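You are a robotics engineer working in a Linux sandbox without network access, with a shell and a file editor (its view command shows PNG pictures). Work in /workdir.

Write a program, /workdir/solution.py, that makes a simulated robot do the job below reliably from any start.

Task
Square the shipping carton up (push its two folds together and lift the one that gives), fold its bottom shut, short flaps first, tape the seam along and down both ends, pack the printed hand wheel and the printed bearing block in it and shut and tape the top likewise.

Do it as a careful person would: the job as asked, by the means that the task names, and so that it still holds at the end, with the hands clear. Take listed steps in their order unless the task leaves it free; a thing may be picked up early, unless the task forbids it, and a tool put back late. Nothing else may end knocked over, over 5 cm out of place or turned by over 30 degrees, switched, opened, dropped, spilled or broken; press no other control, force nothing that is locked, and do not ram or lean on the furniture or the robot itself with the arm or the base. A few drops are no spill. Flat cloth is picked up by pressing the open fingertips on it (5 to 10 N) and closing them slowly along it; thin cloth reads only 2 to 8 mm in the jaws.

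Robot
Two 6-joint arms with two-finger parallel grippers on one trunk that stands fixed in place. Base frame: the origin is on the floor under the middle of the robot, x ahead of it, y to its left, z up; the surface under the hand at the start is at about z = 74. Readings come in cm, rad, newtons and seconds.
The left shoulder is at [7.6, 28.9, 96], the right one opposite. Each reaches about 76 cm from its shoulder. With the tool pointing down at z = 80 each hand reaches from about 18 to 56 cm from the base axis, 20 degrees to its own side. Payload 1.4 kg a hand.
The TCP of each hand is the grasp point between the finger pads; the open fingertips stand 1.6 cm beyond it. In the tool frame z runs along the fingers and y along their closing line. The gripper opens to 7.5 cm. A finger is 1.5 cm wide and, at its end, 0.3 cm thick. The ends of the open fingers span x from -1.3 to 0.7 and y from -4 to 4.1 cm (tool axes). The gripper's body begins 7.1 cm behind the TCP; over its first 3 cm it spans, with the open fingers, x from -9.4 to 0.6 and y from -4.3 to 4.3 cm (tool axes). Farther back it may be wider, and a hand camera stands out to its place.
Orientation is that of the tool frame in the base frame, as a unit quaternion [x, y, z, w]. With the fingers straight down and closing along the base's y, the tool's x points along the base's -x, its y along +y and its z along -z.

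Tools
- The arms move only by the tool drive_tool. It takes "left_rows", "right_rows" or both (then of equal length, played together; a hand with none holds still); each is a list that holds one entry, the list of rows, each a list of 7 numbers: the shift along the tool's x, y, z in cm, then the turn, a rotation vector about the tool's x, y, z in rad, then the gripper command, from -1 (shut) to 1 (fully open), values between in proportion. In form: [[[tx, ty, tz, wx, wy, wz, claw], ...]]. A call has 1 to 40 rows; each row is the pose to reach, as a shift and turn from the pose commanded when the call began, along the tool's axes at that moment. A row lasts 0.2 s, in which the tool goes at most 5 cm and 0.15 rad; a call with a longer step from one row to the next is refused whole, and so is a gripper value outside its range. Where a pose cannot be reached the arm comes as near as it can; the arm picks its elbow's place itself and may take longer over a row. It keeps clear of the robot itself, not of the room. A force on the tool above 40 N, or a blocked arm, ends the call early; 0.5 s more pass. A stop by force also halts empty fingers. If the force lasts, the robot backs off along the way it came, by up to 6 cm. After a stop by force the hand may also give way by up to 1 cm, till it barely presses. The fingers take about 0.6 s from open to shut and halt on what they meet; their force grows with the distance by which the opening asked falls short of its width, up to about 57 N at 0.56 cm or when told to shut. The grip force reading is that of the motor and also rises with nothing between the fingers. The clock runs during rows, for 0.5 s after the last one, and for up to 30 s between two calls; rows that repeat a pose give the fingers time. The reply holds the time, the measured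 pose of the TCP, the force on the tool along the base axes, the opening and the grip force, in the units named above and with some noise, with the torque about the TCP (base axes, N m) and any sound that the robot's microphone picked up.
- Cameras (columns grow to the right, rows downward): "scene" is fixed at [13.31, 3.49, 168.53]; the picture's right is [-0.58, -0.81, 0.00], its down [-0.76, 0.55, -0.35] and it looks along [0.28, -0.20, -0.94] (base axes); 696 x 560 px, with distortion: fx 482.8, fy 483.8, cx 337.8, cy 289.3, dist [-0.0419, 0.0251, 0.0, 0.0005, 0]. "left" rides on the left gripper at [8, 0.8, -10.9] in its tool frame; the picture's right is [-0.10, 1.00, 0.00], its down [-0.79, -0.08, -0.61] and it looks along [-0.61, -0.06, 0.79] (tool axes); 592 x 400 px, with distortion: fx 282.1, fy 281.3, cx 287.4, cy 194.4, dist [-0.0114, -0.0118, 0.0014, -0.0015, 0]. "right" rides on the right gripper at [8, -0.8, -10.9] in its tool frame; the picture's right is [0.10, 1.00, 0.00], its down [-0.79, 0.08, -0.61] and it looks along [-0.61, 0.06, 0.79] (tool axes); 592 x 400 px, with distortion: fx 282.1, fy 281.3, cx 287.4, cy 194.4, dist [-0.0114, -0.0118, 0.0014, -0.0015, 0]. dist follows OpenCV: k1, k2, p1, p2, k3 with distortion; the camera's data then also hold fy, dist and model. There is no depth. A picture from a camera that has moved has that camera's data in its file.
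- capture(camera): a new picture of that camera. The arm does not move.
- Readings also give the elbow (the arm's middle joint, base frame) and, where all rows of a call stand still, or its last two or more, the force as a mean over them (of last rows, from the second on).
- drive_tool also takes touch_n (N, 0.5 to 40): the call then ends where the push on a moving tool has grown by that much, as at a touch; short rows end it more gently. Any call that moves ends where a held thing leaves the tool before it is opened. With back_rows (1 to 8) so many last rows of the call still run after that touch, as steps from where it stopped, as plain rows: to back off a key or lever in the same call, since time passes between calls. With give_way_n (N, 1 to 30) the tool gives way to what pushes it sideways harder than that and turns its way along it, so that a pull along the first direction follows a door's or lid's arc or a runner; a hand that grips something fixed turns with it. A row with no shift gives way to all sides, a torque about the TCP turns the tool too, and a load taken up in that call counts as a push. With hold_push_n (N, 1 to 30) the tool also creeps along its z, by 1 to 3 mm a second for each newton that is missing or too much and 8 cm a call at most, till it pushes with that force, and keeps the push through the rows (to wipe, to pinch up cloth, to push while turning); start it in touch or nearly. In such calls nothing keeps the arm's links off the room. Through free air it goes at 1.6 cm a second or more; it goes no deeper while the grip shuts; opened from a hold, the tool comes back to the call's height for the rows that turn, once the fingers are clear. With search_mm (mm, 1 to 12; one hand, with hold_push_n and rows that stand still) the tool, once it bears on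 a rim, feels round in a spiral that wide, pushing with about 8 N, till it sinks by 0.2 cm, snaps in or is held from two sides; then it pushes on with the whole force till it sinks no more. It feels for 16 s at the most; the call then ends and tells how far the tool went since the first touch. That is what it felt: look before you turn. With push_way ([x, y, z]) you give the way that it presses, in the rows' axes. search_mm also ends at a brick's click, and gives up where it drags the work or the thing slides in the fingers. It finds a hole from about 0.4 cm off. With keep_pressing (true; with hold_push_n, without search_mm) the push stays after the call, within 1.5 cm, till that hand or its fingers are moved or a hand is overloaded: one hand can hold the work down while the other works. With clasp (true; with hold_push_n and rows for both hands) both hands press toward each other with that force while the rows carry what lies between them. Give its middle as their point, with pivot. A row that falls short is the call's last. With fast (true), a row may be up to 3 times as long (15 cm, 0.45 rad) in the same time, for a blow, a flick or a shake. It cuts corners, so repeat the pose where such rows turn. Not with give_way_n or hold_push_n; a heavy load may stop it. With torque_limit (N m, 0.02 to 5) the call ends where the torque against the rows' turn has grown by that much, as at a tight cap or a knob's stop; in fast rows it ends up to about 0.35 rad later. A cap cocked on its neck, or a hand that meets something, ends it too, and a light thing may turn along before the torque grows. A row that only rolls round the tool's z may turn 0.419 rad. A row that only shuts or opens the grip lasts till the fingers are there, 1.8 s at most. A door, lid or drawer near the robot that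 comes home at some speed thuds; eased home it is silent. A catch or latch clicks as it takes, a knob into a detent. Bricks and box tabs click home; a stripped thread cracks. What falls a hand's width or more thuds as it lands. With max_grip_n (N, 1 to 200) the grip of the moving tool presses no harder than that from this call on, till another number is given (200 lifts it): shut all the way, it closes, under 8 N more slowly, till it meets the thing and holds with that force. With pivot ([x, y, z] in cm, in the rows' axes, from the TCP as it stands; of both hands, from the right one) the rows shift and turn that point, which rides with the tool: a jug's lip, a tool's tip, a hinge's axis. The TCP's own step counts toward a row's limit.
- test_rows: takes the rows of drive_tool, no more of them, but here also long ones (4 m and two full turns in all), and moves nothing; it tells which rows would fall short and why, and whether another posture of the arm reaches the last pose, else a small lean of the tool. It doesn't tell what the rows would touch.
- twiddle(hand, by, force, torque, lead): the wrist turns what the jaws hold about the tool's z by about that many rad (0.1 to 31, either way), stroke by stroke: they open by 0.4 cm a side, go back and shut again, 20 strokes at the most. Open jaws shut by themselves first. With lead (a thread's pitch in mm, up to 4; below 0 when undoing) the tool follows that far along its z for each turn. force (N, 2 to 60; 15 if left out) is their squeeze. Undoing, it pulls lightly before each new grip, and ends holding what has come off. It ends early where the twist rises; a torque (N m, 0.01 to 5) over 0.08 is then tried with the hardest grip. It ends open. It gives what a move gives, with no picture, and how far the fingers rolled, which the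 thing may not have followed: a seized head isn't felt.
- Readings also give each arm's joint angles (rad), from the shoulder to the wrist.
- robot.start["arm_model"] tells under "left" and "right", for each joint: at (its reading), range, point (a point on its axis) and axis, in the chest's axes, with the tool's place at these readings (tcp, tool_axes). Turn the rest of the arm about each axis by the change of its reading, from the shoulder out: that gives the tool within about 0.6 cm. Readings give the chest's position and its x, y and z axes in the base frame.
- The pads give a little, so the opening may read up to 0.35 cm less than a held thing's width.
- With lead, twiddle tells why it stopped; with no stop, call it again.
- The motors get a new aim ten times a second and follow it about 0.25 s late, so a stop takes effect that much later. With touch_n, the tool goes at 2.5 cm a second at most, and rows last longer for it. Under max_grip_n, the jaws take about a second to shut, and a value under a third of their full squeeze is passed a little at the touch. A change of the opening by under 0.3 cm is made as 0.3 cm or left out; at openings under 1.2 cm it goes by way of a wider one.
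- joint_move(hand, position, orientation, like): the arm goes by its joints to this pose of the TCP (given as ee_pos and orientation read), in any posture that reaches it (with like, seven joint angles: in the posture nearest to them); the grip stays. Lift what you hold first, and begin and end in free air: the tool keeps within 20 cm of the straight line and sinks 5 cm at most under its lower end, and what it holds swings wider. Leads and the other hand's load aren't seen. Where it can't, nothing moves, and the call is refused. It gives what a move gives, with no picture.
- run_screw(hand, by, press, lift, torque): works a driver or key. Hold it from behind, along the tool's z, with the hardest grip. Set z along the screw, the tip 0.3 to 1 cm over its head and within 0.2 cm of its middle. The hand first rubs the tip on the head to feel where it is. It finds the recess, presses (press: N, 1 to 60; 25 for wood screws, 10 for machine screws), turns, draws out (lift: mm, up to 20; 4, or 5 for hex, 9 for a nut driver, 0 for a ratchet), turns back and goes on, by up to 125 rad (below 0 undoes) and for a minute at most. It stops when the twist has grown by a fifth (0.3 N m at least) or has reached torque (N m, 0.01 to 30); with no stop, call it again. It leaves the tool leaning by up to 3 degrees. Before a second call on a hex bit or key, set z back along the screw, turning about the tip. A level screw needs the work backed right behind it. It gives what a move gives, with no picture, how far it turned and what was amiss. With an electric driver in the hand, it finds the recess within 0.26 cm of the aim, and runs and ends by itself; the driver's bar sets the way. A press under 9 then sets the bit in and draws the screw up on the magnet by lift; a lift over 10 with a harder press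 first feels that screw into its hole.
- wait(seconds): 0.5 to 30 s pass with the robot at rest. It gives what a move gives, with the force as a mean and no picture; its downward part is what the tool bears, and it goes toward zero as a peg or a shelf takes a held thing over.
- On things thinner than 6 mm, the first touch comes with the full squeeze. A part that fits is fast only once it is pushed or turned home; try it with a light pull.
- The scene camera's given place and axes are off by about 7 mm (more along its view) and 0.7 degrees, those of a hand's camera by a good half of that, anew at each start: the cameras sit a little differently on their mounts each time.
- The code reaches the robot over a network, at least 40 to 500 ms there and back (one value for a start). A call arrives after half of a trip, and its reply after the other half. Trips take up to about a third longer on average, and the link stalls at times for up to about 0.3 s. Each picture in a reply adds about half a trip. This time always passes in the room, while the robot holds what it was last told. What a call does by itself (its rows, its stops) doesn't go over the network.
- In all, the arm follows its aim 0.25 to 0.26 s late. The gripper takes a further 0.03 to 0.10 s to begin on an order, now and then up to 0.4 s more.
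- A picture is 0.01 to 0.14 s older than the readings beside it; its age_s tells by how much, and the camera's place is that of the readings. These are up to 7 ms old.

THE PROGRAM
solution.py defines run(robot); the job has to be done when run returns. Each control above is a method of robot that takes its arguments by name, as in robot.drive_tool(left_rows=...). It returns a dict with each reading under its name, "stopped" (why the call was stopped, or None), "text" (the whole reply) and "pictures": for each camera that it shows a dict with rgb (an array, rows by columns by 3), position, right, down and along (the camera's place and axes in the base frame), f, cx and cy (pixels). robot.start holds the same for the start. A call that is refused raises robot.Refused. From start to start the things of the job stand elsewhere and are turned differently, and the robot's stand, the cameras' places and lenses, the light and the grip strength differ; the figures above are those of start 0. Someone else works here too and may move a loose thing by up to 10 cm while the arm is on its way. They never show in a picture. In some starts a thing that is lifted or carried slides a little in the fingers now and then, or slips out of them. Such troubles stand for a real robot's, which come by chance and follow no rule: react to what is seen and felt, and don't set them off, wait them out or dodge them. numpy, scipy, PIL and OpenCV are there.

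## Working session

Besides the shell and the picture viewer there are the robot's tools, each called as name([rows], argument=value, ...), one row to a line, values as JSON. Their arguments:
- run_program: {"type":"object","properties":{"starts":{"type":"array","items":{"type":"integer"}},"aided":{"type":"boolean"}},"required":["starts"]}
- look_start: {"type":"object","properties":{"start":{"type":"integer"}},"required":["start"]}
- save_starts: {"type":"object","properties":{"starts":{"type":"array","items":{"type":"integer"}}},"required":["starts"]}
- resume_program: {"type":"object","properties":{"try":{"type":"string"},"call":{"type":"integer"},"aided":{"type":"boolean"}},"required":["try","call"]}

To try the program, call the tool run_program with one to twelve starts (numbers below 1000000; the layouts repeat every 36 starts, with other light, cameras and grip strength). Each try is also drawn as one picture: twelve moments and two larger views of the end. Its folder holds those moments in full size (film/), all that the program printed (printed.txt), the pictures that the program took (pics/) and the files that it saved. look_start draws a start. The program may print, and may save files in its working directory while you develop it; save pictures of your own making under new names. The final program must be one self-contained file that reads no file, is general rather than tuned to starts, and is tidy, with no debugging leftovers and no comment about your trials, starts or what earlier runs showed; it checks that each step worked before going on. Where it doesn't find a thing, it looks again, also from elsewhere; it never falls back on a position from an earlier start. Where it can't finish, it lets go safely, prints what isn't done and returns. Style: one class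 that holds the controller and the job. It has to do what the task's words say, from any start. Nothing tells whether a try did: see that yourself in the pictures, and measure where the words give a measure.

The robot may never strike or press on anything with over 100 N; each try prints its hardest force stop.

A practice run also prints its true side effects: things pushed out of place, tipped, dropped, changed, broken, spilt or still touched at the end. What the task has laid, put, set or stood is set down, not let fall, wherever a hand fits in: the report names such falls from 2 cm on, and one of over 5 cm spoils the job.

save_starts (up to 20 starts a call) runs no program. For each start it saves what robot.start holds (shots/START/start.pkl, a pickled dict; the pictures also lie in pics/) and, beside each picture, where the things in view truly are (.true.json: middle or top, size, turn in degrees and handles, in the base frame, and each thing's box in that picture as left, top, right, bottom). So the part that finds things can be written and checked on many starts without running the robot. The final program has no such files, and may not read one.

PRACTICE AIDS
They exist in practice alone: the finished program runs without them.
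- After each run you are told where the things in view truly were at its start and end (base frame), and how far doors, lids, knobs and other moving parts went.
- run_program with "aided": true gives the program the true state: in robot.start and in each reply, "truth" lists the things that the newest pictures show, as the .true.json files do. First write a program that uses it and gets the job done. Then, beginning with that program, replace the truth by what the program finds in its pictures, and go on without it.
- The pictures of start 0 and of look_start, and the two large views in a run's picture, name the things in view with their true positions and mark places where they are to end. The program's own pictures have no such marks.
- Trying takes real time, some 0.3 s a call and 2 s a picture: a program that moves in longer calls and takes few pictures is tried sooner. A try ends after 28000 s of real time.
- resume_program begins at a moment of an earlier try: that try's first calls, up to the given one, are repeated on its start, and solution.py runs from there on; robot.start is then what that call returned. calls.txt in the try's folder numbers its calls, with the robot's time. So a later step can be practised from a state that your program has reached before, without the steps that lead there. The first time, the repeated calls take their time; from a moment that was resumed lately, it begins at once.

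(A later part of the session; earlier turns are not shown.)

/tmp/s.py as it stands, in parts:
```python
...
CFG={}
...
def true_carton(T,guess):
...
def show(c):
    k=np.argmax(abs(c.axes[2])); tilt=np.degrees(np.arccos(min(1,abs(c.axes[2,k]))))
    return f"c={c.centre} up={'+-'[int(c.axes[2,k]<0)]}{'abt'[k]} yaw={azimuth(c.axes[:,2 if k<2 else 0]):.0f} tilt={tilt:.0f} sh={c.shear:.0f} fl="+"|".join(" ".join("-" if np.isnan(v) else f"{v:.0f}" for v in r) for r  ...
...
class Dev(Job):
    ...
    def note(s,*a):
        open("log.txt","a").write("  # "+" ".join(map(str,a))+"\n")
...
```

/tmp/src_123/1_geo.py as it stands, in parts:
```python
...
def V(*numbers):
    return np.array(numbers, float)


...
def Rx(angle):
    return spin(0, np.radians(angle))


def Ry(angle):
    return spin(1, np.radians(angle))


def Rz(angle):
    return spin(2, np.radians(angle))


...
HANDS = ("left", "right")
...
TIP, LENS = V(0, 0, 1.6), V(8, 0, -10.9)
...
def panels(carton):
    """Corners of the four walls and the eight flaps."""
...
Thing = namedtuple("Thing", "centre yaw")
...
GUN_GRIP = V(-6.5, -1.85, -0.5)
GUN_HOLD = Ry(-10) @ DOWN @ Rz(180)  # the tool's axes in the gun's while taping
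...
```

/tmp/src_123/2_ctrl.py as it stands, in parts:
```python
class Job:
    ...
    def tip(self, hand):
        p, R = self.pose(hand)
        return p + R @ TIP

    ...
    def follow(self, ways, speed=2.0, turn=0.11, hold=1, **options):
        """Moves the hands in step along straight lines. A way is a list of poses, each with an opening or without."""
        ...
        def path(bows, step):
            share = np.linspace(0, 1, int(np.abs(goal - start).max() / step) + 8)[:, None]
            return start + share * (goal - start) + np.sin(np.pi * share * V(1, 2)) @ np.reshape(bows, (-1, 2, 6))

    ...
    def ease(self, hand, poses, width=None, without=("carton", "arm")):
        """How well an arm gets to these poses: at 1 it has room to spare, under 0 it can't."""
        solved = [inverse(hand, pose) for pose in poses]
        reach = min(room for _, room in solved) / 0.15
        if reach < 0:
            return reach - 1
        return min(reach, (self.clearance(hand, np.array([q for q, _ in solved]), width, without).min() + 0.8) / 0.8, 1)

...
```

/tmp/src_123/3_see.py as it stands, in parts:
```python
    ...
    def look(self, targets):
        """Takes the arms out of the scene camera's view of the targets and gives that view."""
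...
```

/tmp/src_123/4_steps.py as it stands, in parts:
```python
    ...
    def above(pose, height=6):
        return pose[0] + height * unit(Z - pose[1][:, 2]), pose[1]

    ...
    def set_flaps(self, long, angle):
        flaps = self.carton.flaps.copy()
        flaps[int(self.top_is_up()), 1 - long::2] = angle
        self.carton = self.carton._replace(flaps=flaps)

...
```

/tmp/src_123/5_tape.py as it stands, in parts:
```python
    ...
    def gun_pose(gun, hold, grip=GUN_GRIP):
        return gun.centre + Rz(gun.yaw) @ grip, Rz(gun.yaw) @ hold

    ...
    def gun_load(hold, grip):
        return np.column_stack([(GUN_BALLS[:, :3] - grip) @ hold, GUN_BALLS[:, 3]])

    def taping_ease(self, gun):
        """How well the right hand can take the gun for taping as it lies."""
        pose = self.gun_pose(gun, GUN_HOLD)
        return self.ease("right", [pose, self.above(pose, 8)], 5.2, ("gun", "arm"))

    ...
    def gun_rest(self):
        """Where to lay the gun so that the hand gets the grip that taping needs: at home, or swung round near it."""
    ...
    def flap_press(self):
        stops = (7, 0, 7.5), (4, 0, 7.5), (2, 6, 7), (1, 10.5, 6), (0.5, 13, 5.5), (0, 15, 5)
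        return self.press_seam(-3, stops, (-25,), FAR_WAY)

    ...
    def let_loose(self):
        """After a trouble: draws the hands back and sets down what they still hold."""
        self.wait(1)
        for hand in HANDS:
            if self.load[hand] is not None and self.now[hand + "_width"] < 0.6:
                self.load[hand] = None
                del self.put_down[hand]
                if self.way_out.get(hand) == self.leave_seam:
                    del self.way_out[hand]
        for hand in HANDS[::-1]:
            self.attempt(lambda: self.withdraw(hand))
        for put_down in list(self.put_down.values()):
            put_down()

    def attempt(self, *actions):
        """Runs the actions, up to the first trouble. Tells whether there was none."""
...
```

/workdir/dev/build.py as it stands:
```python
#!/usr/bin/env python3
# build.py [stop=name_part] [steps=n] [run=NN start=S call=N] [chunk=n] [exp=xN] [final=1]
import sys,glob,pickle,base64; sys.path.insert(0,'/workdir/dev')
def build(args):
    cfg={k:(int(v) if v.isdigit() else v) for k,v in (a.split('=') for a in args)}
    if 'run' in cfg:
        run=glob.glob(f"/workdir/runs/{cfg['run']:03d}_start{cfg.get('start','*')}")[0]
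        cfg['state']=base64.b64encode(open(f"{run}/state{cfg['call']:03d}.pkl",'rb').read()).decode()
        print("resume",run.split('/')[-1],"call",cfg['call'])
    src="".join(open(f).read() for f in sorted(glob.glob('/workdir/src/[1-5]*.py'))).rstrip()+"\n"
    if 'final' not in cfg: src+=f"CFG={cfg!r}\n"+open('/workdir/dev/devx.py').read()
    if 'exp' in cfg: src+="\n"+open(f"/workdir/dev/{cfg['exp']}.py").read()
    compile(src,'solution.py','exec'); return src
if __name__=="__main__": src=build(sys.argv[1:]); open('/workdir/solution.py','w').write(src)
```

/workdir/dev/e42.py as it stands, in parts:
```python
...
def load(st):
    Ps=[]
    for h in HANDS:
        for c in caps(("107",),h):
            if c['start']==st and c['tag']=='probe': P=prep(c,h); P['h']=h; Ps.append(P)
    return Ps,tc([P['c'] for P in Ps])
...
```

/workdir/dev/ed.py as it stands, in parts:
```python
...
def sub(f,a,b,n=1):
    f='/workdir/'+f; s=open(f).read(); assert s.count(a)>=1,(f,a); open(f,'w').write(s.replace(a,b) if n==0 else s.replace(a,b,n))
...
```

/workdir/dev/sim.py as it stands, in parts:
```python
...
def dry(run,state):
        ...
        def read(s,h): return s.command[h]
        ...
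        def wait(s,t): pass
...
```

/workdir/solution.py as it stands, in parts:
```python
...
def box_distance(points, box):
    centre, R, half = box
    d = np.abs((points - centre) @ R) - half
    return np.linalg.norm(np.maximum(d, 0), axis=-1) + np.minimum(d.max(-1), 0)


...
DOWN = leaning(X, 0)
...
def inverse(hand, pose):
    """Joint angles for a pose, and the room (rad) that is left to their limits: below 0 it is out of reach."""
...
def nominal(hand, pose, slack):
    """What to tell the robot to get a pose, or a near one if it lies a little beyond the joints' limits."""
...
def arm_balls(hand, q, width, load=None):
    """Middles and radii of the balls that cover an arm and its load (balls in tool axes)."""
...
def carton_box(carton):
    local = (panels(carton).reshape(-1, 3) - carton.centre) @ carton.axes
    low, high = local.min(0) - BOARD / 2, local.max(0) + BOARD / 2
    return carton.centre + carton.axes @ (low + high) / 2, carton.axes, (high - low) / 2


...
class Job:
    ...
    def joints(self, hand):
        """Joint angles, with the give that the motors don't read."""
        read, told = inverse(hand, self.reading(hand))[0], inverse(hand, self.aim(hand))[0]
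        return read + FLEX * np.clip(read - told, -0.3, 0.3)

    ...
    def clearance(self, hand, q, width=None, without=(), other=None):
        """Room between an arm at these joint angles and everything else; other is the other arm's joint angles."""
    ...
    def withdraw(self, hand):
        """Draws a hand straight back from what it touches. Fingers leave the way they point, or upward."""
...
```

```bash
cd /workdir; cp solution.py /tmp/final_123.py; cp -r src /tmp/src_123; python3 dev/build.py stop=tape_the_top
```

```text
(no output)
```

run_program(starts=[337], aided=true)

```text
start 337: the program ran to its end; ended at 923 s after 346 calls; force stops 0; side effects: none; picture: runs/124_start337/film.png
truly, at the start (base frame, cm): shipping carton middle [34.1, -9.4, 74.2], turned -55.0 degrees; printed hand wheel middle [26.6, 12.6, 75.5], turned 97.0 degrees; shipping carton inside top [30.7, -11.8, 81.8], turned -55.0 degrees; printed bearing block middle [54.5, 8.3, 75.7], turned -49.0 degrees; shipping carton left bottom flap middle [25.7, -11.7, 74.8], turned to 0.0 degrees (shut 90.0, open 0.0); shipping carton front bottom flap middle [27.1, -14.4, 74.2], turned to 0.0 degrees (shut 90.0, open 0.0); shipping carton left wall middle [32.4, -6.9, 74.8], turned to 2.0 degrees (shut 90.0, open 0.0); shipping carton back bottom flap middle [35.7, -26.6, 75.1], turned to 0.0 degrees (shut 90.0, open 0.0); shipping carton left top flap middle [39.1, -2.2, 74.8], turned to 0.0 degrees (shut 90.0, open 0.0); shipping carton back wall middle [42.8, -21.7, 75.1], turned to 178.0 degrees (shut 90.0, open 0.0); shipping carton front top flap middle [41.2, -4.4, 74.2], turned to 0.0 degrees (shut 90.0, open 0.0); shipping carton back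 top flap middle [49.8, -16.7, 75.1], turned to 0.0 degrees (shut 90.0, open 0.0); red tape gun middle [40.8, -47.2, 76.9], turned 18.0 degrees
truly, at the end (base frame, cm): shipping carton middle [47.4, 1.9, 79.0], turned -19.0 degrees; printed hand wheel middle [41.9, -7.6, 76.1], turned -62.0 degrees; shipping carton back top flap middle [43.6, -9.8, 86.1], turned to 53.2 degrees (shut 90.0, open 0.0); shipping carton back wall middle [42.6, -12.7, 79.0], turned to 90.9 degrees (shut 90.0, open 0.0); shipping carton left top flap middle [38.5, -3.1, 83.1], turned to 94.3 degrees (shut 90.0, open 0.0); shipping carton right top flap middle [51.5, -7.7, 83.6], turned to 87.8 degrees (shut 90.0, open 0.0); shipping carton front top flap middle [46.4, -1.0, 86.1], turned to 53.3 degrees (shut 90.0, open 0.0); shipping carton back bottom flap middle [43.9, -9.1, 74.2], turned to 90.1 degrees (shut 90.0, open 0.0); shipping carton left wall middle [34.9, -1.9, 79.0], turned to 89.1 degrees (shut 90.0, open 0.0); shipping carton right wall middle [55.1, -8.9, 79.0], turned to 89.1 degrees (shut 90.0, open 0.0); shipping carton right bottom flap middle [51.5, -7.7, 74.6], turned to 90.6 degrees (shut 90.0, open 0.0); red tape gun middle [37.8, -46.1, 76.9], turned 26.0 degrees; carton leaflet middle [73.8, -23.4, 87.3], turned -91.0 degrees
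truly, parts that move: shipping carton left bottom flap turns from 90 (shut) to 0 (open) degrees: 0 at the start, -0.2 to 158.1 on the way, 89.9 at the end; shipping carton front bottom flap turns from 90 (shut) to 0 (open) degrees: 0 at the start, -0.1 to 90.5 on the way, 90.1 at the end; shipping carton left wall turns from 90 (shut) to 0 (open) degrees: 2 at the start, 2 to 135 on the way, 89.1 at the end; shipping carton back bottom flap turns from 90 (shut) to 0 (open) degrees: 0 at the start, -5.2 to 90.6 on the way, 90.1 at the end; shipping carton left top flap turns from 90 (shut) to 0 (open) degrees: 0 at the start, -6.4 to 155.3 on the way, 94.3 at the end; shipping carton back wall turns from 90 (shut) to 0 (open) degrees: 178 at the start, 45 to 178 on the way, 90.9 at the end; shipping carton front top flap turns from 90 (shut) to 0 (open) degrees: 0 at the start, -0.2 to 90.3 on the way, 53.3 at the end; shipping carton back top flap turns from 90 (shut) to 0 (open) degrees: 0 at the start, -0.4 to 90.3 on the way, 53.2 at the end
T1 open the flat carton @31: stopped in row 8 (left hand): the held thing left the tool; the commanded p open_up>make_room>clear_away>store>set_down>travel
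END tape the top calls 346 t 923 err [-0.3 -0.1]
Done: the carton is packed and taped.
```

```bash
cd /workdir; cat dev/pic.py dev/env.py dev/sim.py dev/ed.py; cat > dev/x71.py <<'E'
def run(robot):
    job=Dev(robot); job.robot.n=364; job.now=robot.start
    job.command={h:job.read(h) for h in HANDS}; job.adrift=set(HANDS)
    c=true_carton(job.T,job.carton); print("true",c and show(c)); print("state",show(job.carton))
    if c: job.carton=job.seen=job.carton._replace(centre=c.centre,axes=c.axes)
    poses=job.flap_press()[1]
    job.way_out["left"]=lambda: job.follow({"left":[poses[1][:2],poses[0][:2]]},speed=1.5,hold=0)
    job.set_flaps(1,90); del job.things["gun"]; job.load["right"]=job.gun_load(GUN_HOLD,GUN_GRIP); job.put_down["right"]=lambda:None
    job.width={"left":5,"right":0}; job.tries["tape the top"]=1
    p=job.play
    def play(rows,**o):
        if "left" in rows and job.robot.n<368: job.note("LEFT ROWS",*[str(r[0][0]+r[0][1]@TIP) for r in rows["left"]])
        p(rows,**o)
    job.play=play
    any(job.attempt(job.let_loose,job.see_carton,job.find_missing) for _ in range(1 if CFG.get("steps")==0 else 3))
    job.run()
E
python3 dev/build.py run=124 start=337 call=346 exp=x71 steps=0
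```

```text
exec(open('/workdir/dev/env.py').read())
import json
from PIL import Image
def load_pic(path):
    d=json.load(open(path[:-4]+'.json')); d['rgb']=np.array(Image.open(path).convert('RGB')); return d
import sys,glob,pickle; sys.path.insert(0,'/workdir/dev')
from build import build
exec(compile(build([]),'/tmp/s.py','exec')); open('/tmp/s.py','w').write(build([]))
def rundir(r):
    r=str(r).split(':'); return sorted(glob.glob(f"/workdir/runs/{int(r[0]):03d}_start{r[1] if len(r)>1 else '*'}"))[0]
# offline dry run of a job step with an ideal arm
exec(open('/workdir/dev/env.py').read())
def dry(run,state):
    st=unpack_(pickle.load(open(rundir(run)+f'/state{state:03d}.pkl','rb')))
    class Dry(Job):
        def read(s,h): return s.command[h]
        def play(s,rows,**o):
            s.log.append(rows)
            for h,r in rows.items(): s.command[h]=nominal(h,r[-1][0],s.slack[h]); s.width[h]=r[-1][1]
        def grip(s,w,*hs,force=0):
            for h in hs: s.width[h]=w
            return 2
        def wait(s,t): pass
        def check_carton(s): pass
        def capture(s,c): return None
    j=Dry.__new__(Dry); j.__dict__.update(st); j.log=[]; j.put_down={}; j.way_out={}; j.backdrop=None; j.tries=Counter(j.tries)
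    return j
import re
def sub(f,a,b,n=1):
    f='/workdir/'+f; s=open(f).read(); assert s.count(a)>=1,(f,a); open(f,'w').write(s.replace(a,b) if n==0 else s.replace(a,b,n))
def meth(f,name,new):
    """replace a method (with its decorator) by new text"""
    f='/workdir/'+f; s=open(f).read()
    m=re.search(r"^(    @\w+\n)?    def "+name+r"\(.*?(?=^    def |^    @|^    # ----|^class |^def |\Z)",s,re.S|re.M); assert m,(f,name)
    open(f,'w').write(s[:m.start()]+(new.strip('\n')+"\n\n" if new.strip() else "")+s[m.end():])
def rsub(f,a,b):
    """replace text, whatever its line breaks and indents"""
    f='/workdir/'+f; s=open(f).read(); p=r"\s+".join(map(re.escape,a.split())); m=re.search(p,s); assert m,(f,a)
    open(f,'w').write(s[:m.start()]+b+s[m.end():])
resume 124_start337 call 346
```

resume_program(try="123_start337", call=364, aided=true)

```text
start 337: the program crashed; ended at 984 s after 0 calls; force stops 0; side effects: post carton back top is still touched; post carton front top is still touched; picture: runs/125_start337/film.png
truly, at the start (base frame, cm): shipping carton middle [34.1, -9.4, 74.2], turned -55.0 degrees; printed hand wheel middle [26.6, 12.6, 75.5], turned 97.0 degrees; shipping carton inside top [30.7, -11.8, 81.8], turned -55.0 degrees; printed bearing block middle [54.5, 8.3, 75.7], turned -49.0 degrees; shipping carton left bottom flap middle [25.7, -11.7, 74.8], turned to 0.0 degrees (shut 90.0, open 0.0); shipping carton front bottom flap middle [27.1, -14.4, 74.2], turned to 0.0 degrees (shut 90.0, open 0.0); shipping carton left wall middle [32.4, -6.9, 74.8], turned to 2.0 degrees (shut 90.0, open 0.0); shipping carton back bottom flap middle [35.7, -26.6, 75.1], turned to 0.0 degrees (shut 90.0, open 0.0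); shipping carton left top flap middle [39.1, -2.2, 74.8], turned to 0.0 degrees (shut 90.0, open 0.0); shipping carton back wall middle [42.8, -21.7, 75.1], turned to 178.0 degrees (shut 90.0, open 0.0); shipping carton front top flap middle [41.2, -4.4, 74.2], turned to 0.0 degrees (shut 90.0, open 0.0); shipping carton back top flap middle [49.8, -16.7, 75.1], turned to 0.0 degrees (shut 90.0, open 0.0); red tape gun middle [40.8, -47.2, 76.9], turned 18.0 degrees
truly, at the end (base frame, cm): shipping carton middle [48.4, 0.9, 79.0], turned -20.0 degrees; printed hand wheel middle [41.1, -8.9, 76.2], turned -65.0 degrees; printed bearing block middle [43.3, -2.1, 76.4], turned 161.0 degrees; shipping carton left top flap middle [39.4, -3.9, 83.1], turned to 94.5 degrees (shut 90.0, open 0.0); shipping carton front top flap middle [47.1, -2.7, 84.1], turned to 85.4 degrees (shut 90.0, open 0.0); shipping carton back top flap middle [44.6, -10.0, 84.1], turned to 85.6 degrees (shut 90.0, open 0.0); shipping carton left wall middle [35.8, -2.7, 79.0], turned to 89.2 degrees (shut 90.0, open 0.0); shipping carton right top flap middle [52.3, -8.7, 83.4], turned to 89.5 degrees (shut 90.0, open 0.0); shipping carton back wall middle [43.3, -13.6, 79.0], turned to 90.8 degrees (shut 90.0, open 0.0); shipping carton right wall middle [55.9, -10.0, 79.0], turned to 89.2 degrees (shut 90.0, open 0.0); red tape gun middle [52.6, -34.2, 76.9], turned 118.0 degrees; stepper driver middle [43.9, -64.0, 75.1], turned -5.0 degrees; stepper driver middle [36.5, -64.0, 75.1], turned 82.0 degrees; stepper driver middle [40.2, -69.5, 75.1], turned -98.0 degrees; carton leaflet middle [73.8, -23.4, 87.3], turned -91.0 degrees; stepper driver middle [32.7, -69.5, 75.1], turned -90.0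 degrees
truly, parts that move: shipping carton left bottom flap turns from 90 (shut) to 0 (open) degrees: 0 at the start, -0.1 to 157.6 on the way, 89.8 at the end; shipping carton front bottom flap turns from 90 (shut) to 0 (open) degrees: 0 at the start, -0.9 to 90.7 on the way, 90.1 at the end; shipping carton left wall turns from 90 (shut) to 0 (open) degrees: 2 at the start, 2 to 135 on the way, 89.2 at the end; shipping carton back bottom flap turns from 90 (shut) to 0 (open) degrees: 0 at the start, -6.7 to 90.6 on the way, 90.1 at the end; shipping carton left top flap turns from 90 (shut) to 0 (open) degrees: 0 at the start, -7.4 to 155.6 on the way, 94.5 at the end; shipping carton back wall turns from 90 (shut) to 0 (open) degrees: 178 at the start, 45 to 178 on the way, 90.8 at the end; shipping carton front top flap turns from 90 (shut) to 0 (open) degrees: 0 at the start, -0.8 to 90.6 on the way, 85.4 at the end; shipping carton back top flap turns from 90 (shut) to 0 (open) degrees: 0 at the start, -0.6 to 90.5 on the way, 85.6 at the end
true c=[45.8 -6.4 79. ] up=+t yaw=160 tilt=0 sh=89 fl=90 90 90 -|85 94 86 -
state c=[44.7 -5.6 79. ] up=+t yaw=160 tilt=0 sh=87 fl=90 90 90 90|49 94 56 90
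Traceback (most recent call last):
  File "solution.py", line 2255, in run
    any(job.attempt(job.let_loose,job.see_carton,job.find_missing) for _ in range(1 if CFG.get("steps")==0 else 3))
    ~~~^^^^^^^^^^^^^^^^^^^^^^^^^^^^^^^^^^^^^^^^^^^^^^^^^^^^^^^^^^^^^^^^^^^^^^^^^^^^^^^^^^^^^^^^^^^^^^^^^^^^^^^^^^^^
  File "solution.py", line 2255, in <genexpr>
    any(job.attempt(job.let_loose,job.see_carton,job.find_missing) for _ in range(1 if CFG.get("steps")==0 else 3))
        ~~~~~~~~~~~^^^^^^^^^^^^^^^^^^^^^^^^^^^^^^^^^^^^^^^^^^^^^^^
  File "solution.py", line 2232, in attempt
    return super().attempt(*map(wrapped,actions))
           ~~~~~~~~~~~~~~~^^^^^^^^^^^^^^^^^^^^^^^
  File "solution.py", line 2083, in attempt
    action()
    ~~~~~~^^
  File "solution.py", line 2227, in f
    try: a()
         ~^^
  File "solution.py", line 2223, in let_loose
    s.save(True); s.note("LOOSE"); super().let_loose()
    ~~~~~~^^^^^^
  File "solution.py", line 2215, in save
    pickle.dump(pack_({k:v for k,v in s.__dict__.items() if k not in ("robot","now","T","put_down","follow","way_out","backdrop")}),open(f"state{s.robot.n:03d}.pkl","wb"))
    ~~~~~~~~~~~^^^^^^^^^^^^^^^^^^^^^^^^^^^^^^^^^^^^^^^^^^^^^^^^^^^^^^^^^^^^^^^^^^^^^^^^^^^^^^^^^^^^^^^^^^^^^^^^^^^^^^^^^^^^^^^^^^^^^^^^^^^^^^^^^^^^^^^^^^^^^^^^^^^^^^^^^^^^
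AttributeError: Can't get local object 'run.<locals>.play'
```

```bash
cd /workdir; sed -i 's/"put_down","follow","way_out","backdrop")/"put_down","follow","play","way_out","backdrop")/' dev/devx.py; python3 dev/build.py run=124 start=337 call=346 exp=x71 steps=0
```

```text
resume 124_start337 call 346
```

resume_program(try="123_start337", call=364, aided=true)

```text
start 337: the program crashed; ended at 1006 s after 8 calls; force stops 0; side effects: cb fan was pushed out of place; cb driver0 was pushed out of place; cb driver1 was pushed out of place; tape gun is still touched; picture: runs/126_start337/film.png
truly, at the start (base frame, cm): shipping carton middle [34.1, -9.4, 74.2], turned -55.0 degrees; printed hand wheel middle [26.6, 12.6, 75.5], turned 97.0 degrees; shipping carton inside top [30.7, -11.8, 81.8], turned -55.0 degrees; printed bearing block middle [54.5, 8.3, 75.7], turned -49.0 degrees; shipping carton left bottom flap middle [25.7, -11.7, 74.8], turned to 0.0 degrees (shut 90.0, open 0.0); shipping carton front bottom flap middle [27.1, -14.4, 74.2], turned to 0.0 degrees (shut 90.0, open 0.0); shipping carton left wall middle [32.4, -6.9, 74.8], turned to 2.0 degrees (shut 90.0, open 0.0); shipping carton back bottom flap middle [35.7, -26.6, 75.1], turned to 0.0 degrees (shut 90.0, open 0.0); shipping carton left top flap middle [39.1, -2.2, 74.8], turned to 0.0 degrees (shut 90.0, open 0.0); shipping carton back wall middle [42.8, -21.7, 75.1], turned to 178.0 degrees (shut 90.0, open 0.0); shipping carton front top flap middle [41.2, -4.4, 74.2], turned to 0.0 degrees (shut 90.0, open 0.0); shipping carton back top flap middle [49.8, -16.7, 75.1], turned to 0.0 degrees (shut 90.0, open 0.0); red tape gun middle [40.8, -47.2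, 76.9], turned 18.0 degrees
truly, at the end (base frame, cm): shipping carton middle [44.3, 5.3, 79.0], turned -24.0 degrees; red tape gun middle [25.0, -85.1, 88.1], turned -60.0 degrees; stepper driver middle [26.1, -84.3, 75.1], turned -148.0 degrees; shipping carton front top flap middle [43.1, 2.5, 86.1], turned to 53.4 degrees (shut 90.0, open 0.0); stepper driver middle [34.6, -71.6, 75.1], turned 136.0 degrees; shipping carton left top flap middle [35.0, 1.1, 83.1], turned to 94.5 degrees (shut 90.0, open 0.0); control unit middle [43.2, -86.0, 78.6], turned -90.0 degrees; fan mount middle [30.1, -96.9, 74.7], turned -92.0 degrees; stepper driver middle [40.2, -69.5, 75.1], turned -98.0 degrees; shipping carton right top flap middle [47.5, -4.6, 83.6], turned to 87.7 degrees (shut 90.0, open 0.0); shipping carton back top flap middle [39.5, -6.0, 86.1], turned to 53.4 degrees (shut 90.0, open 0.0); shipping carton left wall middle [31.5, 2.6, 79.0], turned to 89.2 degrees (shut 90.0, open 0.0); stepper driver middle [43.9, -64.0, 75.1], turned -5.0 degrees; stepper driver middle [47.7, -69.5, 75.1], turned 100.0 degrees; shipping carton right bottom flap middle [47.5, -4.6, 74.7], turned to 92.1 degrees (shut 90.0, open 0.0); blue fuse middle [34.9, -105.9, 75.4], turned -74.0 degrees
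truly, parts that move: shipping carton left bottom flap turns from 90 (shut) to 0 (open) degrees: 0 at the start, 0 to 0 on the way, 0 at the end; shipping carton front bottom flap turns from 90 (shut) to 0 (open) degrees: 0 at the start, 0 to 0 on the way, 0 at the end; shipping carton left wall turns from 90 (shut) to 0 (open) degrees: 2 at the start, 2 to 89.2 on the way, 89.2 at the end; shipping carton back bottom flap turns from 90 (shut) to 0 (open) degrees: 0 at the start, 0 to 90.1 on the way, 90.1 at the end; shipping carton left top flap turns from 90 (shut) to 0 (open) degrees: 0 at the start, 0 to 94.5 on the way, 94.5 at the end; shipping carton back wall turns from 90 (shut) to 0 (open) degrees: 178 at the start, 90.8 to 178 on the way, 90.8 at the end; shipping carton front top flap turns from 90 (shut) to 0 (open) degrees: 0 at the start, 0 to 90.6 on the way, 53.4 at the end; shipping carton back top flap turns from 90 (shut) to 0 (open) degrees: 0 at the start, 0 to 90.5 on the way, 53.4 at the end
true c=[45.1 -5.7 79. ] up=+t yaw=160 tilt=0 sh=89 fl=- - - -|91 94 90 93
state c=[44.7 -5.6 79. ] up=+t yaw=160 tilt=0 sh=87 fl=90 90 90 90|49 94 56 90
T18 fold the long top flap @372: stopped in row 25 (right hand): the arm was blocked; the commanded pose is  find_missing>find><genexpr>>views>look>travel
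Traceback (most recent call last):
  File "solution.py", line 2256, in run
    job.run()
    ~~~~~~~^^
  File "solution.py", line 2090, in run
    while step := self.next_step():
                  ~~~~~~~~~~~~~~^^
  File "solution.py", line 2217, in next_step
    s.save(False); step=super().next_step()
                        ~~~~~~~~~~~~~~~~~^^
  File "solution.py", line 2020, in next_step
    end, gun = "top" if top else "bottom", self.things["gun"]
                                           ~~~~~~~~~~~^^^^^^^
KeyError: 'gun'
```

```bash
cd /workdir; head -30 runs/126_start337/log.txt | cut -c1-330
```

```text
  # LOOSE
[365] wait t=990.0 
        c=[45.1 -5.7 79. ] up=+t yaw=160 tilt=0 sh=89 fl=- - - -|91 94 90 93
  # LEFT ROWS [41.6 -4.5 84.9] [42.  -4.6 86. ] [42.3 -4.8 87.2] [42.6 -4.9 88.4] [42.6 -4.9 89.9] [42.6 -4.9 91.4]
[366] drive t=991.8 l6 [40.2 -2.8 89.3] F[ 0.1 -0.3 -0.9] w4.9 
        c=[44.1 -4.4 79. ] up=+t yaw=159 tilt=0 sh=89 fl=- - - -|59 94 64 88
  # LEFT ROWS [42.  -4.2 90.1] [41.3 -3.5 88.9] [40.6 -2.8 87.7]
[367] drive t=993.0 l3 [39.  -1.4 87.1] F[ 2.9 -2.2  6.4] w4.9 
        c=[43.3 -3.7 79. ] up=+t yaw=160 tilt=0 sh=89 fl=- - - -|76 94 81 89
  # LEFT ROWS [40.2 -2.5 88.5] [39.9 -2.1 89.4] [39.5 -1.7 90.2] [39.1 -1.4 91.1] [39.1 -1.4 91.1]
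[368] drive t=994.6 l5 [36.8  0.7 89.9] F[ 0.5 -1.  -1.1] w4.9 
        c=[41.2 -1.8 79. ] up=+t yaw=156 tilt=0 sh=89 fl=- - - -|53 94 60 88
[369] drive t=996.6 l7 [45.6 20.2 97.2] F[-0.6  1.4 -0.3] w4.9 
        c=[41.2 -1.8 79. ] up=+t yaw=156 tilt=0 sh=89 fl=- - - -|53 94 53 88
[370] joint t=997.5  JOINT [46.8 19.  98.2][46.8 18.9 98.3]
        c=[41.2 -1.8 79. ] up=+t yaw=156 tilt=0 sh=89 fl=- - - -|53 94 53 88
[371] captu t=None 
        c=[41.2 -1.7 79. ] up=+t yaw=156 tilt=0 sh=89 fl=- - 90 92|53 94 53 88
  # SEEN c=[41. -2. 79.] up=+t yaw=156 tilt=0 sh=87 fl=90 90 90 90|54 94 55 90 mis0.03 ERR [-0.2 -0.2] 0 sh-2
[372] drive t=1005.5 r25 [ 25.2 -80.5  95. ] F[-1.1  1.7  0.9] w2.17  STOP stopped in row 25 (right hand): the arm was blocked; the commanded pose is now the measured one
        c=[41.3 -1.8 79. ] up=+t yaw=156 tilt=0 sh=89 fl=- - - 92|53 94 53 88
  # T18 fold the long top flap @372: stopped in row 25 (right hand): the arm was blocked; the commanded pose is  find_missing>find><genexpr>>views>look>travel
```

```bash
cd /workdir; cat > dev/x72.py <<'E'
def run(robot):
    job=Dev(robot); job.robot.n=366; job.now=robot.start
    print(robot.start["text"][:900])
    job.command={h:job.read(h) for h in HANDS}; job.adrift=set(HANDS)
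    c=true_carton(job.T,job.carton); print("true",c and show(c)); print("tip",job.tip("left"))
    if job.now["right_width"]>0.6: return
    job.carton=job.seen=job.carton._replace(centre=V(45.8,-6.4,79))
    job.set_flaps(1,90); del job.things["gun"]
    job.width={"left":5,"right":0}; job.tries["tape the top"]=1
    p=job.play
    def play(rows,**o):
        if "left" in rows: job.note("LEFT ROWS",*[str(r[0][0]+r[0][1]@TIP) for r in rows["left"]])
        p(rows,**o)
    job.play=play
    job.look(np.vstack([panels(job.carton), panels(job.seen)]).reshape(-1, 3))
E
python3 dev/build.py run=124 start=337 call=346 exp=x72
```

```text
resume 124_start337 call 346
```

resume_program(try="123_start337", call=366, aided=true)

```text
start 337: the program ran to its end; ended at 992 s after 0 calls; force stops 0; side effects: post carton back top is still touched; post carton front top is still touched; tape gun is still touched; picture: runs/127_start337/film.png
truly, at the start (base frame, cm): shipping carton middle [34.1, -9.4, 74.2], turned -55.0 degrees; printed hand wheel middle [26.6, 12.6, 75.5], turned 97.0 degrees; shipping carton inside top [30.7, -11.8, 81.8], turned -55.0 degrees; printed bearing block middle [54.5, 8.3, 75.7], turned -49.0 degrees; shipping carton left bottom flap middle [25.7, -11.7, 74.8], turned to 0.0 degrees (shut 90.0, open 0.0); shipping carton front bottom flap middle [27.1, -14.4, 74.2], turned to 0.0 degrees (shut 90.0, open 0.0); shipping carton left wall middle [32.4, -6.9, 74.8], turned to 2.0 degrees (shut 90.0, open 0.0); shipping carton back bottom flap middle [35.7, -26.6, 75.1], turned to 0.0 degrees (shut 90.0, open 0.0); shipping carton left top flap middle [39.1, -2.2, 74.8], turned to 0.0 degrees (shut 90.0, open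 0.0); shipping carton back wall middle [42.8, -21.7, 75.1], turned to 178.0 degrees (shut 90.0, open 0.0); shipping carton front top flap middle [41.2, -4.4, 74.2], turned to 0.0 degrees (shut 90.0, open 0.0); shipping carton back top flap middle [49.8, -16.7, 75.1], turned to 0.0 degrees (shut 90.0, open 0.0); red tape gun middle [40.8, -47.2, 76.9], turned 18.0 degrees
truly, at the end (base frame, cm): shipping carton middle [45.7, 3.6, 79.0], turned -20.0 degrees; shipping carton left top flap middle [36.7, -1.3, 83.1], turned to 94.5 degrees (shut 90.0, open 0.0); shipping carton front top flap middle [44.5, 0.3, 85.3], turned to 66.9 degrees (shut 90.0, open 0.0); shipping carton back top flap middle [41.8, -7.6, 85.1], turned to 70.3 degrees (shut 90.0, open 0.0); red tape gun middle [54.5, -18.5, 98.2], turned 76.0 degrees; shipping carton left wall middle [33.1, 0.0, 79.0], turned to 89.2 degrees (shut 90.0, open 0.0); shipping carton back wall middle [40.6, -10.9, 79.0], turned to 90.8 degrees (shut 90.0, open 0.0); carton leaflet middle [73.8, -23.4, 87.3], turned -91.0 degrees
truly, parts that move: shipping carton left bottom flap turns from 90 (shut) to 0 (open) degrees: 0 at the start, 0 to 0 on the way, 0 at the end; shipping carton front bottom flap turns from 90 (shut) to 0 (open) degrees: 0 at the start, 0 to 0 on the way, 0 at the end; shipping carton left wall turns from 90 (shut) to 0 (open) degrees: 2 at the start, 2 to 89.2 on the way, 89.2 at the end; shipping carton back bottom flap turns from 90 (shut) to 0 (open) degrees: 0 at the start, 0 to 0 on the way, 0 at the end; shipping carton left top flap turns from 90 (shut) to 0 (open) degrees: 0 at the start, 0 to 94.5 on the way, 94.5 at the end; shipping carton back wall turns from 90 (shut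) to 0 (open) degrees: 178 at the start, 90.8 to 178 on the way, 90.8 at the end; shipping carton front top flap turns from 90 (shut) to 0 (open) degrees: 0 at the start, 0 to 90.6 on the way, 66.9 at the end; shipping carton back top flap turns from 90 (shut) to 0 (open) degrees: 0 at the start, 0 to 90.5 on the way, 70.3 at the end
time_s: 991.5
left_ee_pos: [39.31, -2.44, 88.43]
left_orientation: [0.378, 0.89, -0.085, 0.241]
left_wrist_force: [0.3, -0.6, -0.6]
left_ft_torque: [-0.01, -0.03, 0.01]
left_width: 4.9
left_grasp_force: 0.3
left_joint angles: [0.782, 0.494, 0.0, 1.63, 0.503, 1.592, -0.026]
left_elbow: [16.29, 19.81, 119.3]
right_ee_pos: [51.62, -22.91, 104.71]
right_orientation: [-0.16, 0.799, 0.391, 0.428]
right_wrist_force: [-1.0, 0.6, -4.5]
right_ft_torque: [-0.24, 0.15, -0.01]
right_width: 2.17
right_grasp_force: 57.3
right_joint angles: [-0.152, 0.248, 0.0, 1.7, 0.267, 0.578, -0.019]
right_elbow: [14.4, -31.32, 121.6]
left joints allow a turn about the tool's z of: [2.094, -2.094]
chest position: [-0.0, -0.0, 96.0]
chest axes: [[1.0, 0.0, -0.0001], [0.0, 1.0, 0.0], [0.0001, 0.0, 1.0]]
true c=[43.1 -3.7 79. ] up=+t yaw=160 tilt=0 sh=89 fl=- - - -|67 94 70 89
tip [39.7 -2.4 86.7]
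```

```bash
cd /workdir; head -30 runs/127_start337/log.txt | cut -c1-330
```

```text
head: cannot open 'runs/127_start337/log.txt' for reading: No such file or directory
```

```bash
cd /workdir; cp /tmp/final_123.py solution.py; cat > dev/e73.py <<'E'
exec(open('/workdir/dev/sim.py').read())
for dx,dy in ((0,0),(0.8,-0.7),(1.1,-0.8),(0.5,-1.5)):
  for flat in (1,0):
    j=dry("124:337",346)
    j.carton=j.seen=j.carton._replace(centre=j.carton.centre+V(dx,dy,0))
    real=j.carton
    poses=j.flap_press()[1]
    j.command["left"]=nominal("left",poses[0][:2],j.slack["left"]); j.width={"left":5,"right":0}
    j.command["right"]=nominal("right",(V(45,-45,92),DOWN),j.slack["right"])
    if flat: j.set_flaps(1,90)
    del j.things["gun"]
    print("clear",j.clearance("left",j.joints("left")).round(1),end=" ")
    j.withdraw("left")
    j.look(np.vstack([panels(j.carton), panels(j.seen)]).reshape(-1, 3))
    print("flat" if flat else "up  ",end=" ")
    for rows in j.log:
        if "left" in rows:
            out=[]
            for pose,w in rows["left"]:
                m,r=arm_balls("left",inverse("left",pose)[0],w)
                out.append(f"{pose[0]+pose[1]@TIP}:{(box_distance(m,carton_box(real))-r).min():.1f}")
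            print(*out)
E
python3 dev/e73.py
```

```text
clear 7.1 flat [43.8 -1.8 90.4]:1.2 [45.1  1.5 89.4]:0.2 [46.1  4.9 88.4]:-0.8 [46.9  8.3 87.4]:2.1 [47.4 11.8 86.5]:4.9 [47.5 15.4 85.5]:7.8 [47.3 18.9 84.6]:10.7 [47.3 18.9 84.6]:10.7
clear 2.2 Traceback (most recent call last):
  File "/workdir/dev/e73.py", line 13, in <module>
    j.withdraw("left")
    ~~~~~~~~~~^^^^^^^^
  File "/tmp/s.py", line 839, in withdraw
    if self.load[hand] is None and self.now[hand + "_grasp_force"] > 5 and self.now[hand + "_width"] > 0.1:
                                   ^^^^^^^^
AttributeError: 'Dry' object has no attribute 'now'
```

```bash
cd /workdir; python3 - <<'E'
import sys; sys.path.insert(0,'dev')
from ed import *
sub('src/5_tape.py','''        self.wait(1)
        for hand in HANDS:
            if self.load''','''        self.wait(1)
        if self.carton and not self.rolled:  # flaps that were held down spring back
            self.carton = self.carton._replace(flaps=np.minimum(self.carton.flaps, self.seen.flaps))
        for hand in HANDS:
            if self.load''')
sub('dev/e73.py','    real=j.carton','    real=j.carton; j.now={"left_grasp_force":0}')
E
python3 dev/e73.py | cut -c1-330
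cat > dev/e74.py <<'E'
exec(open('/workdir/dev/sim.py').read())
j=dry("124:337",346); print(j.leaflet,j.edge,j.gun_home,j.gun_rest())
gun=Thing(V(52.6,-34.2,76.9),118); j.things["gun"]=gun
print("taping",j.taping_ease(gun))
res=[]
for flip,pitch,roll,back in product((0,180),range(-36,37,12),range(-30,31,10),(-1.5,0,2.5)):
    hold,grip=Rx(roll)@Ry(-pitch)@DOWN@Rz(flip),GUN_GRIP-back*X
    p=j.gun_pose(gun,hold,grip); e=j.ease("right",[p,j.above(p,8)],5.2,("gun","arm"))
    if e>0:
        p2=j.gun_pose(j.gun_rest(),hold,grip); res.append((round(e,2),flip,pitch,roll,back,round(j.ease("right",[p2,j.above(p2,8)],5.2,("gun","arm")),2)))
for r in sorted(res,reverse=True)[:40]: print(*r,end=" | ")
E
python3 dev/e74.py; grep -n -A4 "def above\|def let_go" src/4_steps.py
```

```text
clear 7.1 flat [43.8 -1.8 90.4]:1.2 [45.1  1.5 89.4]:0.2 [46.1  4.9 88.4]:-0.8 [46.9  8.3 87.4]:2.1 [47.4 11.8 86.5]:4.9 [47.5 15.4 85.5]:7.8 [47.3 18.9 84.6]:10.7 [47.3 18.9 84.6]:10.7
clear 2.2 up   [42.2 -4.9 91.4]:2.2
[42.  -4.8 92.3]:3.1 [41.9 -4.7 93.3]:4.1 [41.8 -4.6 94.3]:5.1 [41.7 -4.4 95.3]:6.1 [41.7 -4.4 95.3]:6.1
[43.5 -0.8 95.4]:6.3 [45.   2.9 95.6]:6.5 [46.2  6.8 95.8]:6.9 [47.  10.8 96.1]:8.8 [47.4 14.9 96.3]:11.7 [47.3 18.9 96.6]:14.9 [47.3 18.9 96.6]:14.9
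clear 7.1 flat [44.5 -2.4 90.4]:1.2 [45.7  1.  89.4]:0.2 [46.7  4.5 88.4]:-0.6 [47.4  8.1 87.5]:2.4 [47.7 11.7 86.5]:5.2 [47.7 15.3 85.6]:8.2 [47.3 18.9 84.6]:11.1 [47.3 18.9 84.6]:11.1
clear 2.2 up   [43.  -5.6 91.4]:2.2
[42.8 -5.5 92.3]:3.1 [42.7 -5.4 93.3]:4.1 [42.6 -5.3 94.3]:5.1 [42.5 -5.1 95.3]:6.1 [42.5 -5.1 95.3]:6.1
[44.  -1.9 95.4]:6.2 [45.3  1.4 95.6]:6.4 [46.3  4.8 95.8]:6.6 [47.   8.3 95.9]:7.7 [47.4 11.8 96.1]:9.8 [47.5 15.4 96.4]:12.4 [47.3 18.9 96.6]:15.3 [47.3 18.9 96.6]:15.3
clear 7.1 flat [44.8 -2.4 90.4]:1.2 [46.   1.  89.4]:0.2 [46.9  4.5 88.4]:-0.6 [47.5  8.1 87.5]:2.4 [47.8 11.7 86.5]:5.2 [47.7 15.3 85.6]:8.2 [47.3 18.9 84.6]:11.1 [47.3 18.9 84.6]:11.1
clear 2.2 up   [43.3 -5.7 91.4]:2.2
[43.1 -5.6 92.3]:3.1 [43.  -5.5 93.3]:4.1 [42.9 -5.4 94.3]:5.1 [42.8 -5.2 95.3]:6.1 [42.8 -5.2 95.3]:6.1
[44.3 -2.  95.4]:6.3 [45.5  1.3 95.6]:6.4 [46.5  4.8 95.8]:6.6 [47.1  8.3 96. ]:7.7 [47.5 11.8 96.2]:9.8 [47.6 15.4 96.4]:12.4 [47.3 18.9 96.6]:15.3 [47.3 18.9 96.6]:15.3
clear 7.1 flat [44.3 -3.1 90.4]:1.2 [45.6  0.4 89.4]:0.2 [46.7  4.  88.4]:-0.3 [47.4  7.7 87.5]:2.9 [47.7 11.4 86.5]:5.8 [47.7 15.2 85.6]:8.9 [47.3 18.9 84.6]:11.9 [47.3 18.9 84.6]:11.9
clear 2.2 up   [42.7 -6.4 91.4]:2.2
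[42.5 -6.3 92.3]:3.1 [42.4 -6.2 93.3]:4.1 [42.3 -6.1 94.3]:5.1 [42.2 -5.9 95.3]:6.1 [42.2 -5.9 95.3]:6.1
[43.8 -2.6 95.4]:6.3 [45.2  0.8 95.6]:6.4 [46.2  4.3 95.8]:6.6 [47.   7.9 96. ]:7.9 [47.4 11.6 96.2]:10.2 [47.6 15.3 96.4]:13.0 [47.3 18.9 96.6]:16.0 [47.3 18.9 96.6]:16.0
Thing(centre=array([ 63.4, -23.4,  74. ]), yaw=np.float64(-0.20417962912293985)) 19.5 Thing(centre=array([ 40.3, -46.5,  76.9]), yaw=np.float64(18.58929258773185)) Thing(centre=array([ 38.1, -45.9,  76.9]), yaw=25)
taping -4.806591554454982
1 180 0 -10 -1.5 0.23 | 1 180 -12 0 -1.5 -1.33 | 1 180 -12 -10 2.5 0.03 | 1 180 -12 -10 0 -1.47 | 1 180 -12 -10 -1.5 -1.75 | 1 180 -24 0 2.5 -1.6 | 1 180 -24 0 0 -2.02 | 1 180 -24 0 -1.5 -2.24 | 1 180 -24 -10 2.5 -2.13 | 1 180 -24 -10 0 -2.59 | 1 180 -24 -10 -1.5 -2.84 | 1 180 -36 10 2.5 -2.02 | 1 180 -36 10 0 -2.34 | 1 180 -36 10 -1.5 -2.52 | 1 180 -36 0 2.5 -2.69 | 1 180 -36 0 0 -3.04 | 1 180 -36 0 -1.5 -3.24 | 1 180 -36 -10 2.5 -3.41 | 1 180 -36 -10 0 -3.8 | 1 180 -36 -10 -1.5 -4.02 | 0.95 180 -36 -20 2.5 -4.2 | 0.95 180 -36 -20 0 -4.64 | 0.95 180 -36 -20 -1.5 -4.87 | 0.84 180 -24 -20 2.5 -2.69 | 0.84 180 -24 -20 0 -3.19 | 0.84 180 -24 -20 -1.5 -3.47 | 0.77 180 -12 -20 2.5 -1.33 | 0.77 180 -12 -20 0 -1.87 | 0.77 180 -12 -20 -1.5 -2.18 | 0.75 180 0 -20 2.5 0.75 | 0.75 180 0 -20 0 0.3 | 0.75 180 0 -20 -1.5 -1.03 | 0.65 180 12 -20 -1.5 0.77 | 0.63 180 -24 10 -1.5 -1.68 | 0.56 180 -12 0 0 -1.07 | 0.54 180 0 -10 0 0.54 | 0.46 180 -36 -30 2.5 -5.1 | 0.46 180 -36 -30 0 -5.57 | 0.46 180 -36 -30 -1.5 -5.82 | 0.41 0 -36 -30 -1.5 0.41 | 50:    def above(pose, height=6):
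51-        return pose[0] + height * unit(Z - pose[1][:, 2]), pose[1]
52-
53-    def pick(self, name, then, most_tilt=50):
54-        """Takes a part. Gives the hand and how it holds the part."""
--
113:    def let_go(self, hand, name):
114-        if self.now[hand + "_width"] < 0.6:
115-            raise Trouble("the " + name + " slipped out")
116-        self.grip(min(self.now[hand + "_width"] + 1.6, 7.5), hand)
117-        self.load[hand] = None
```

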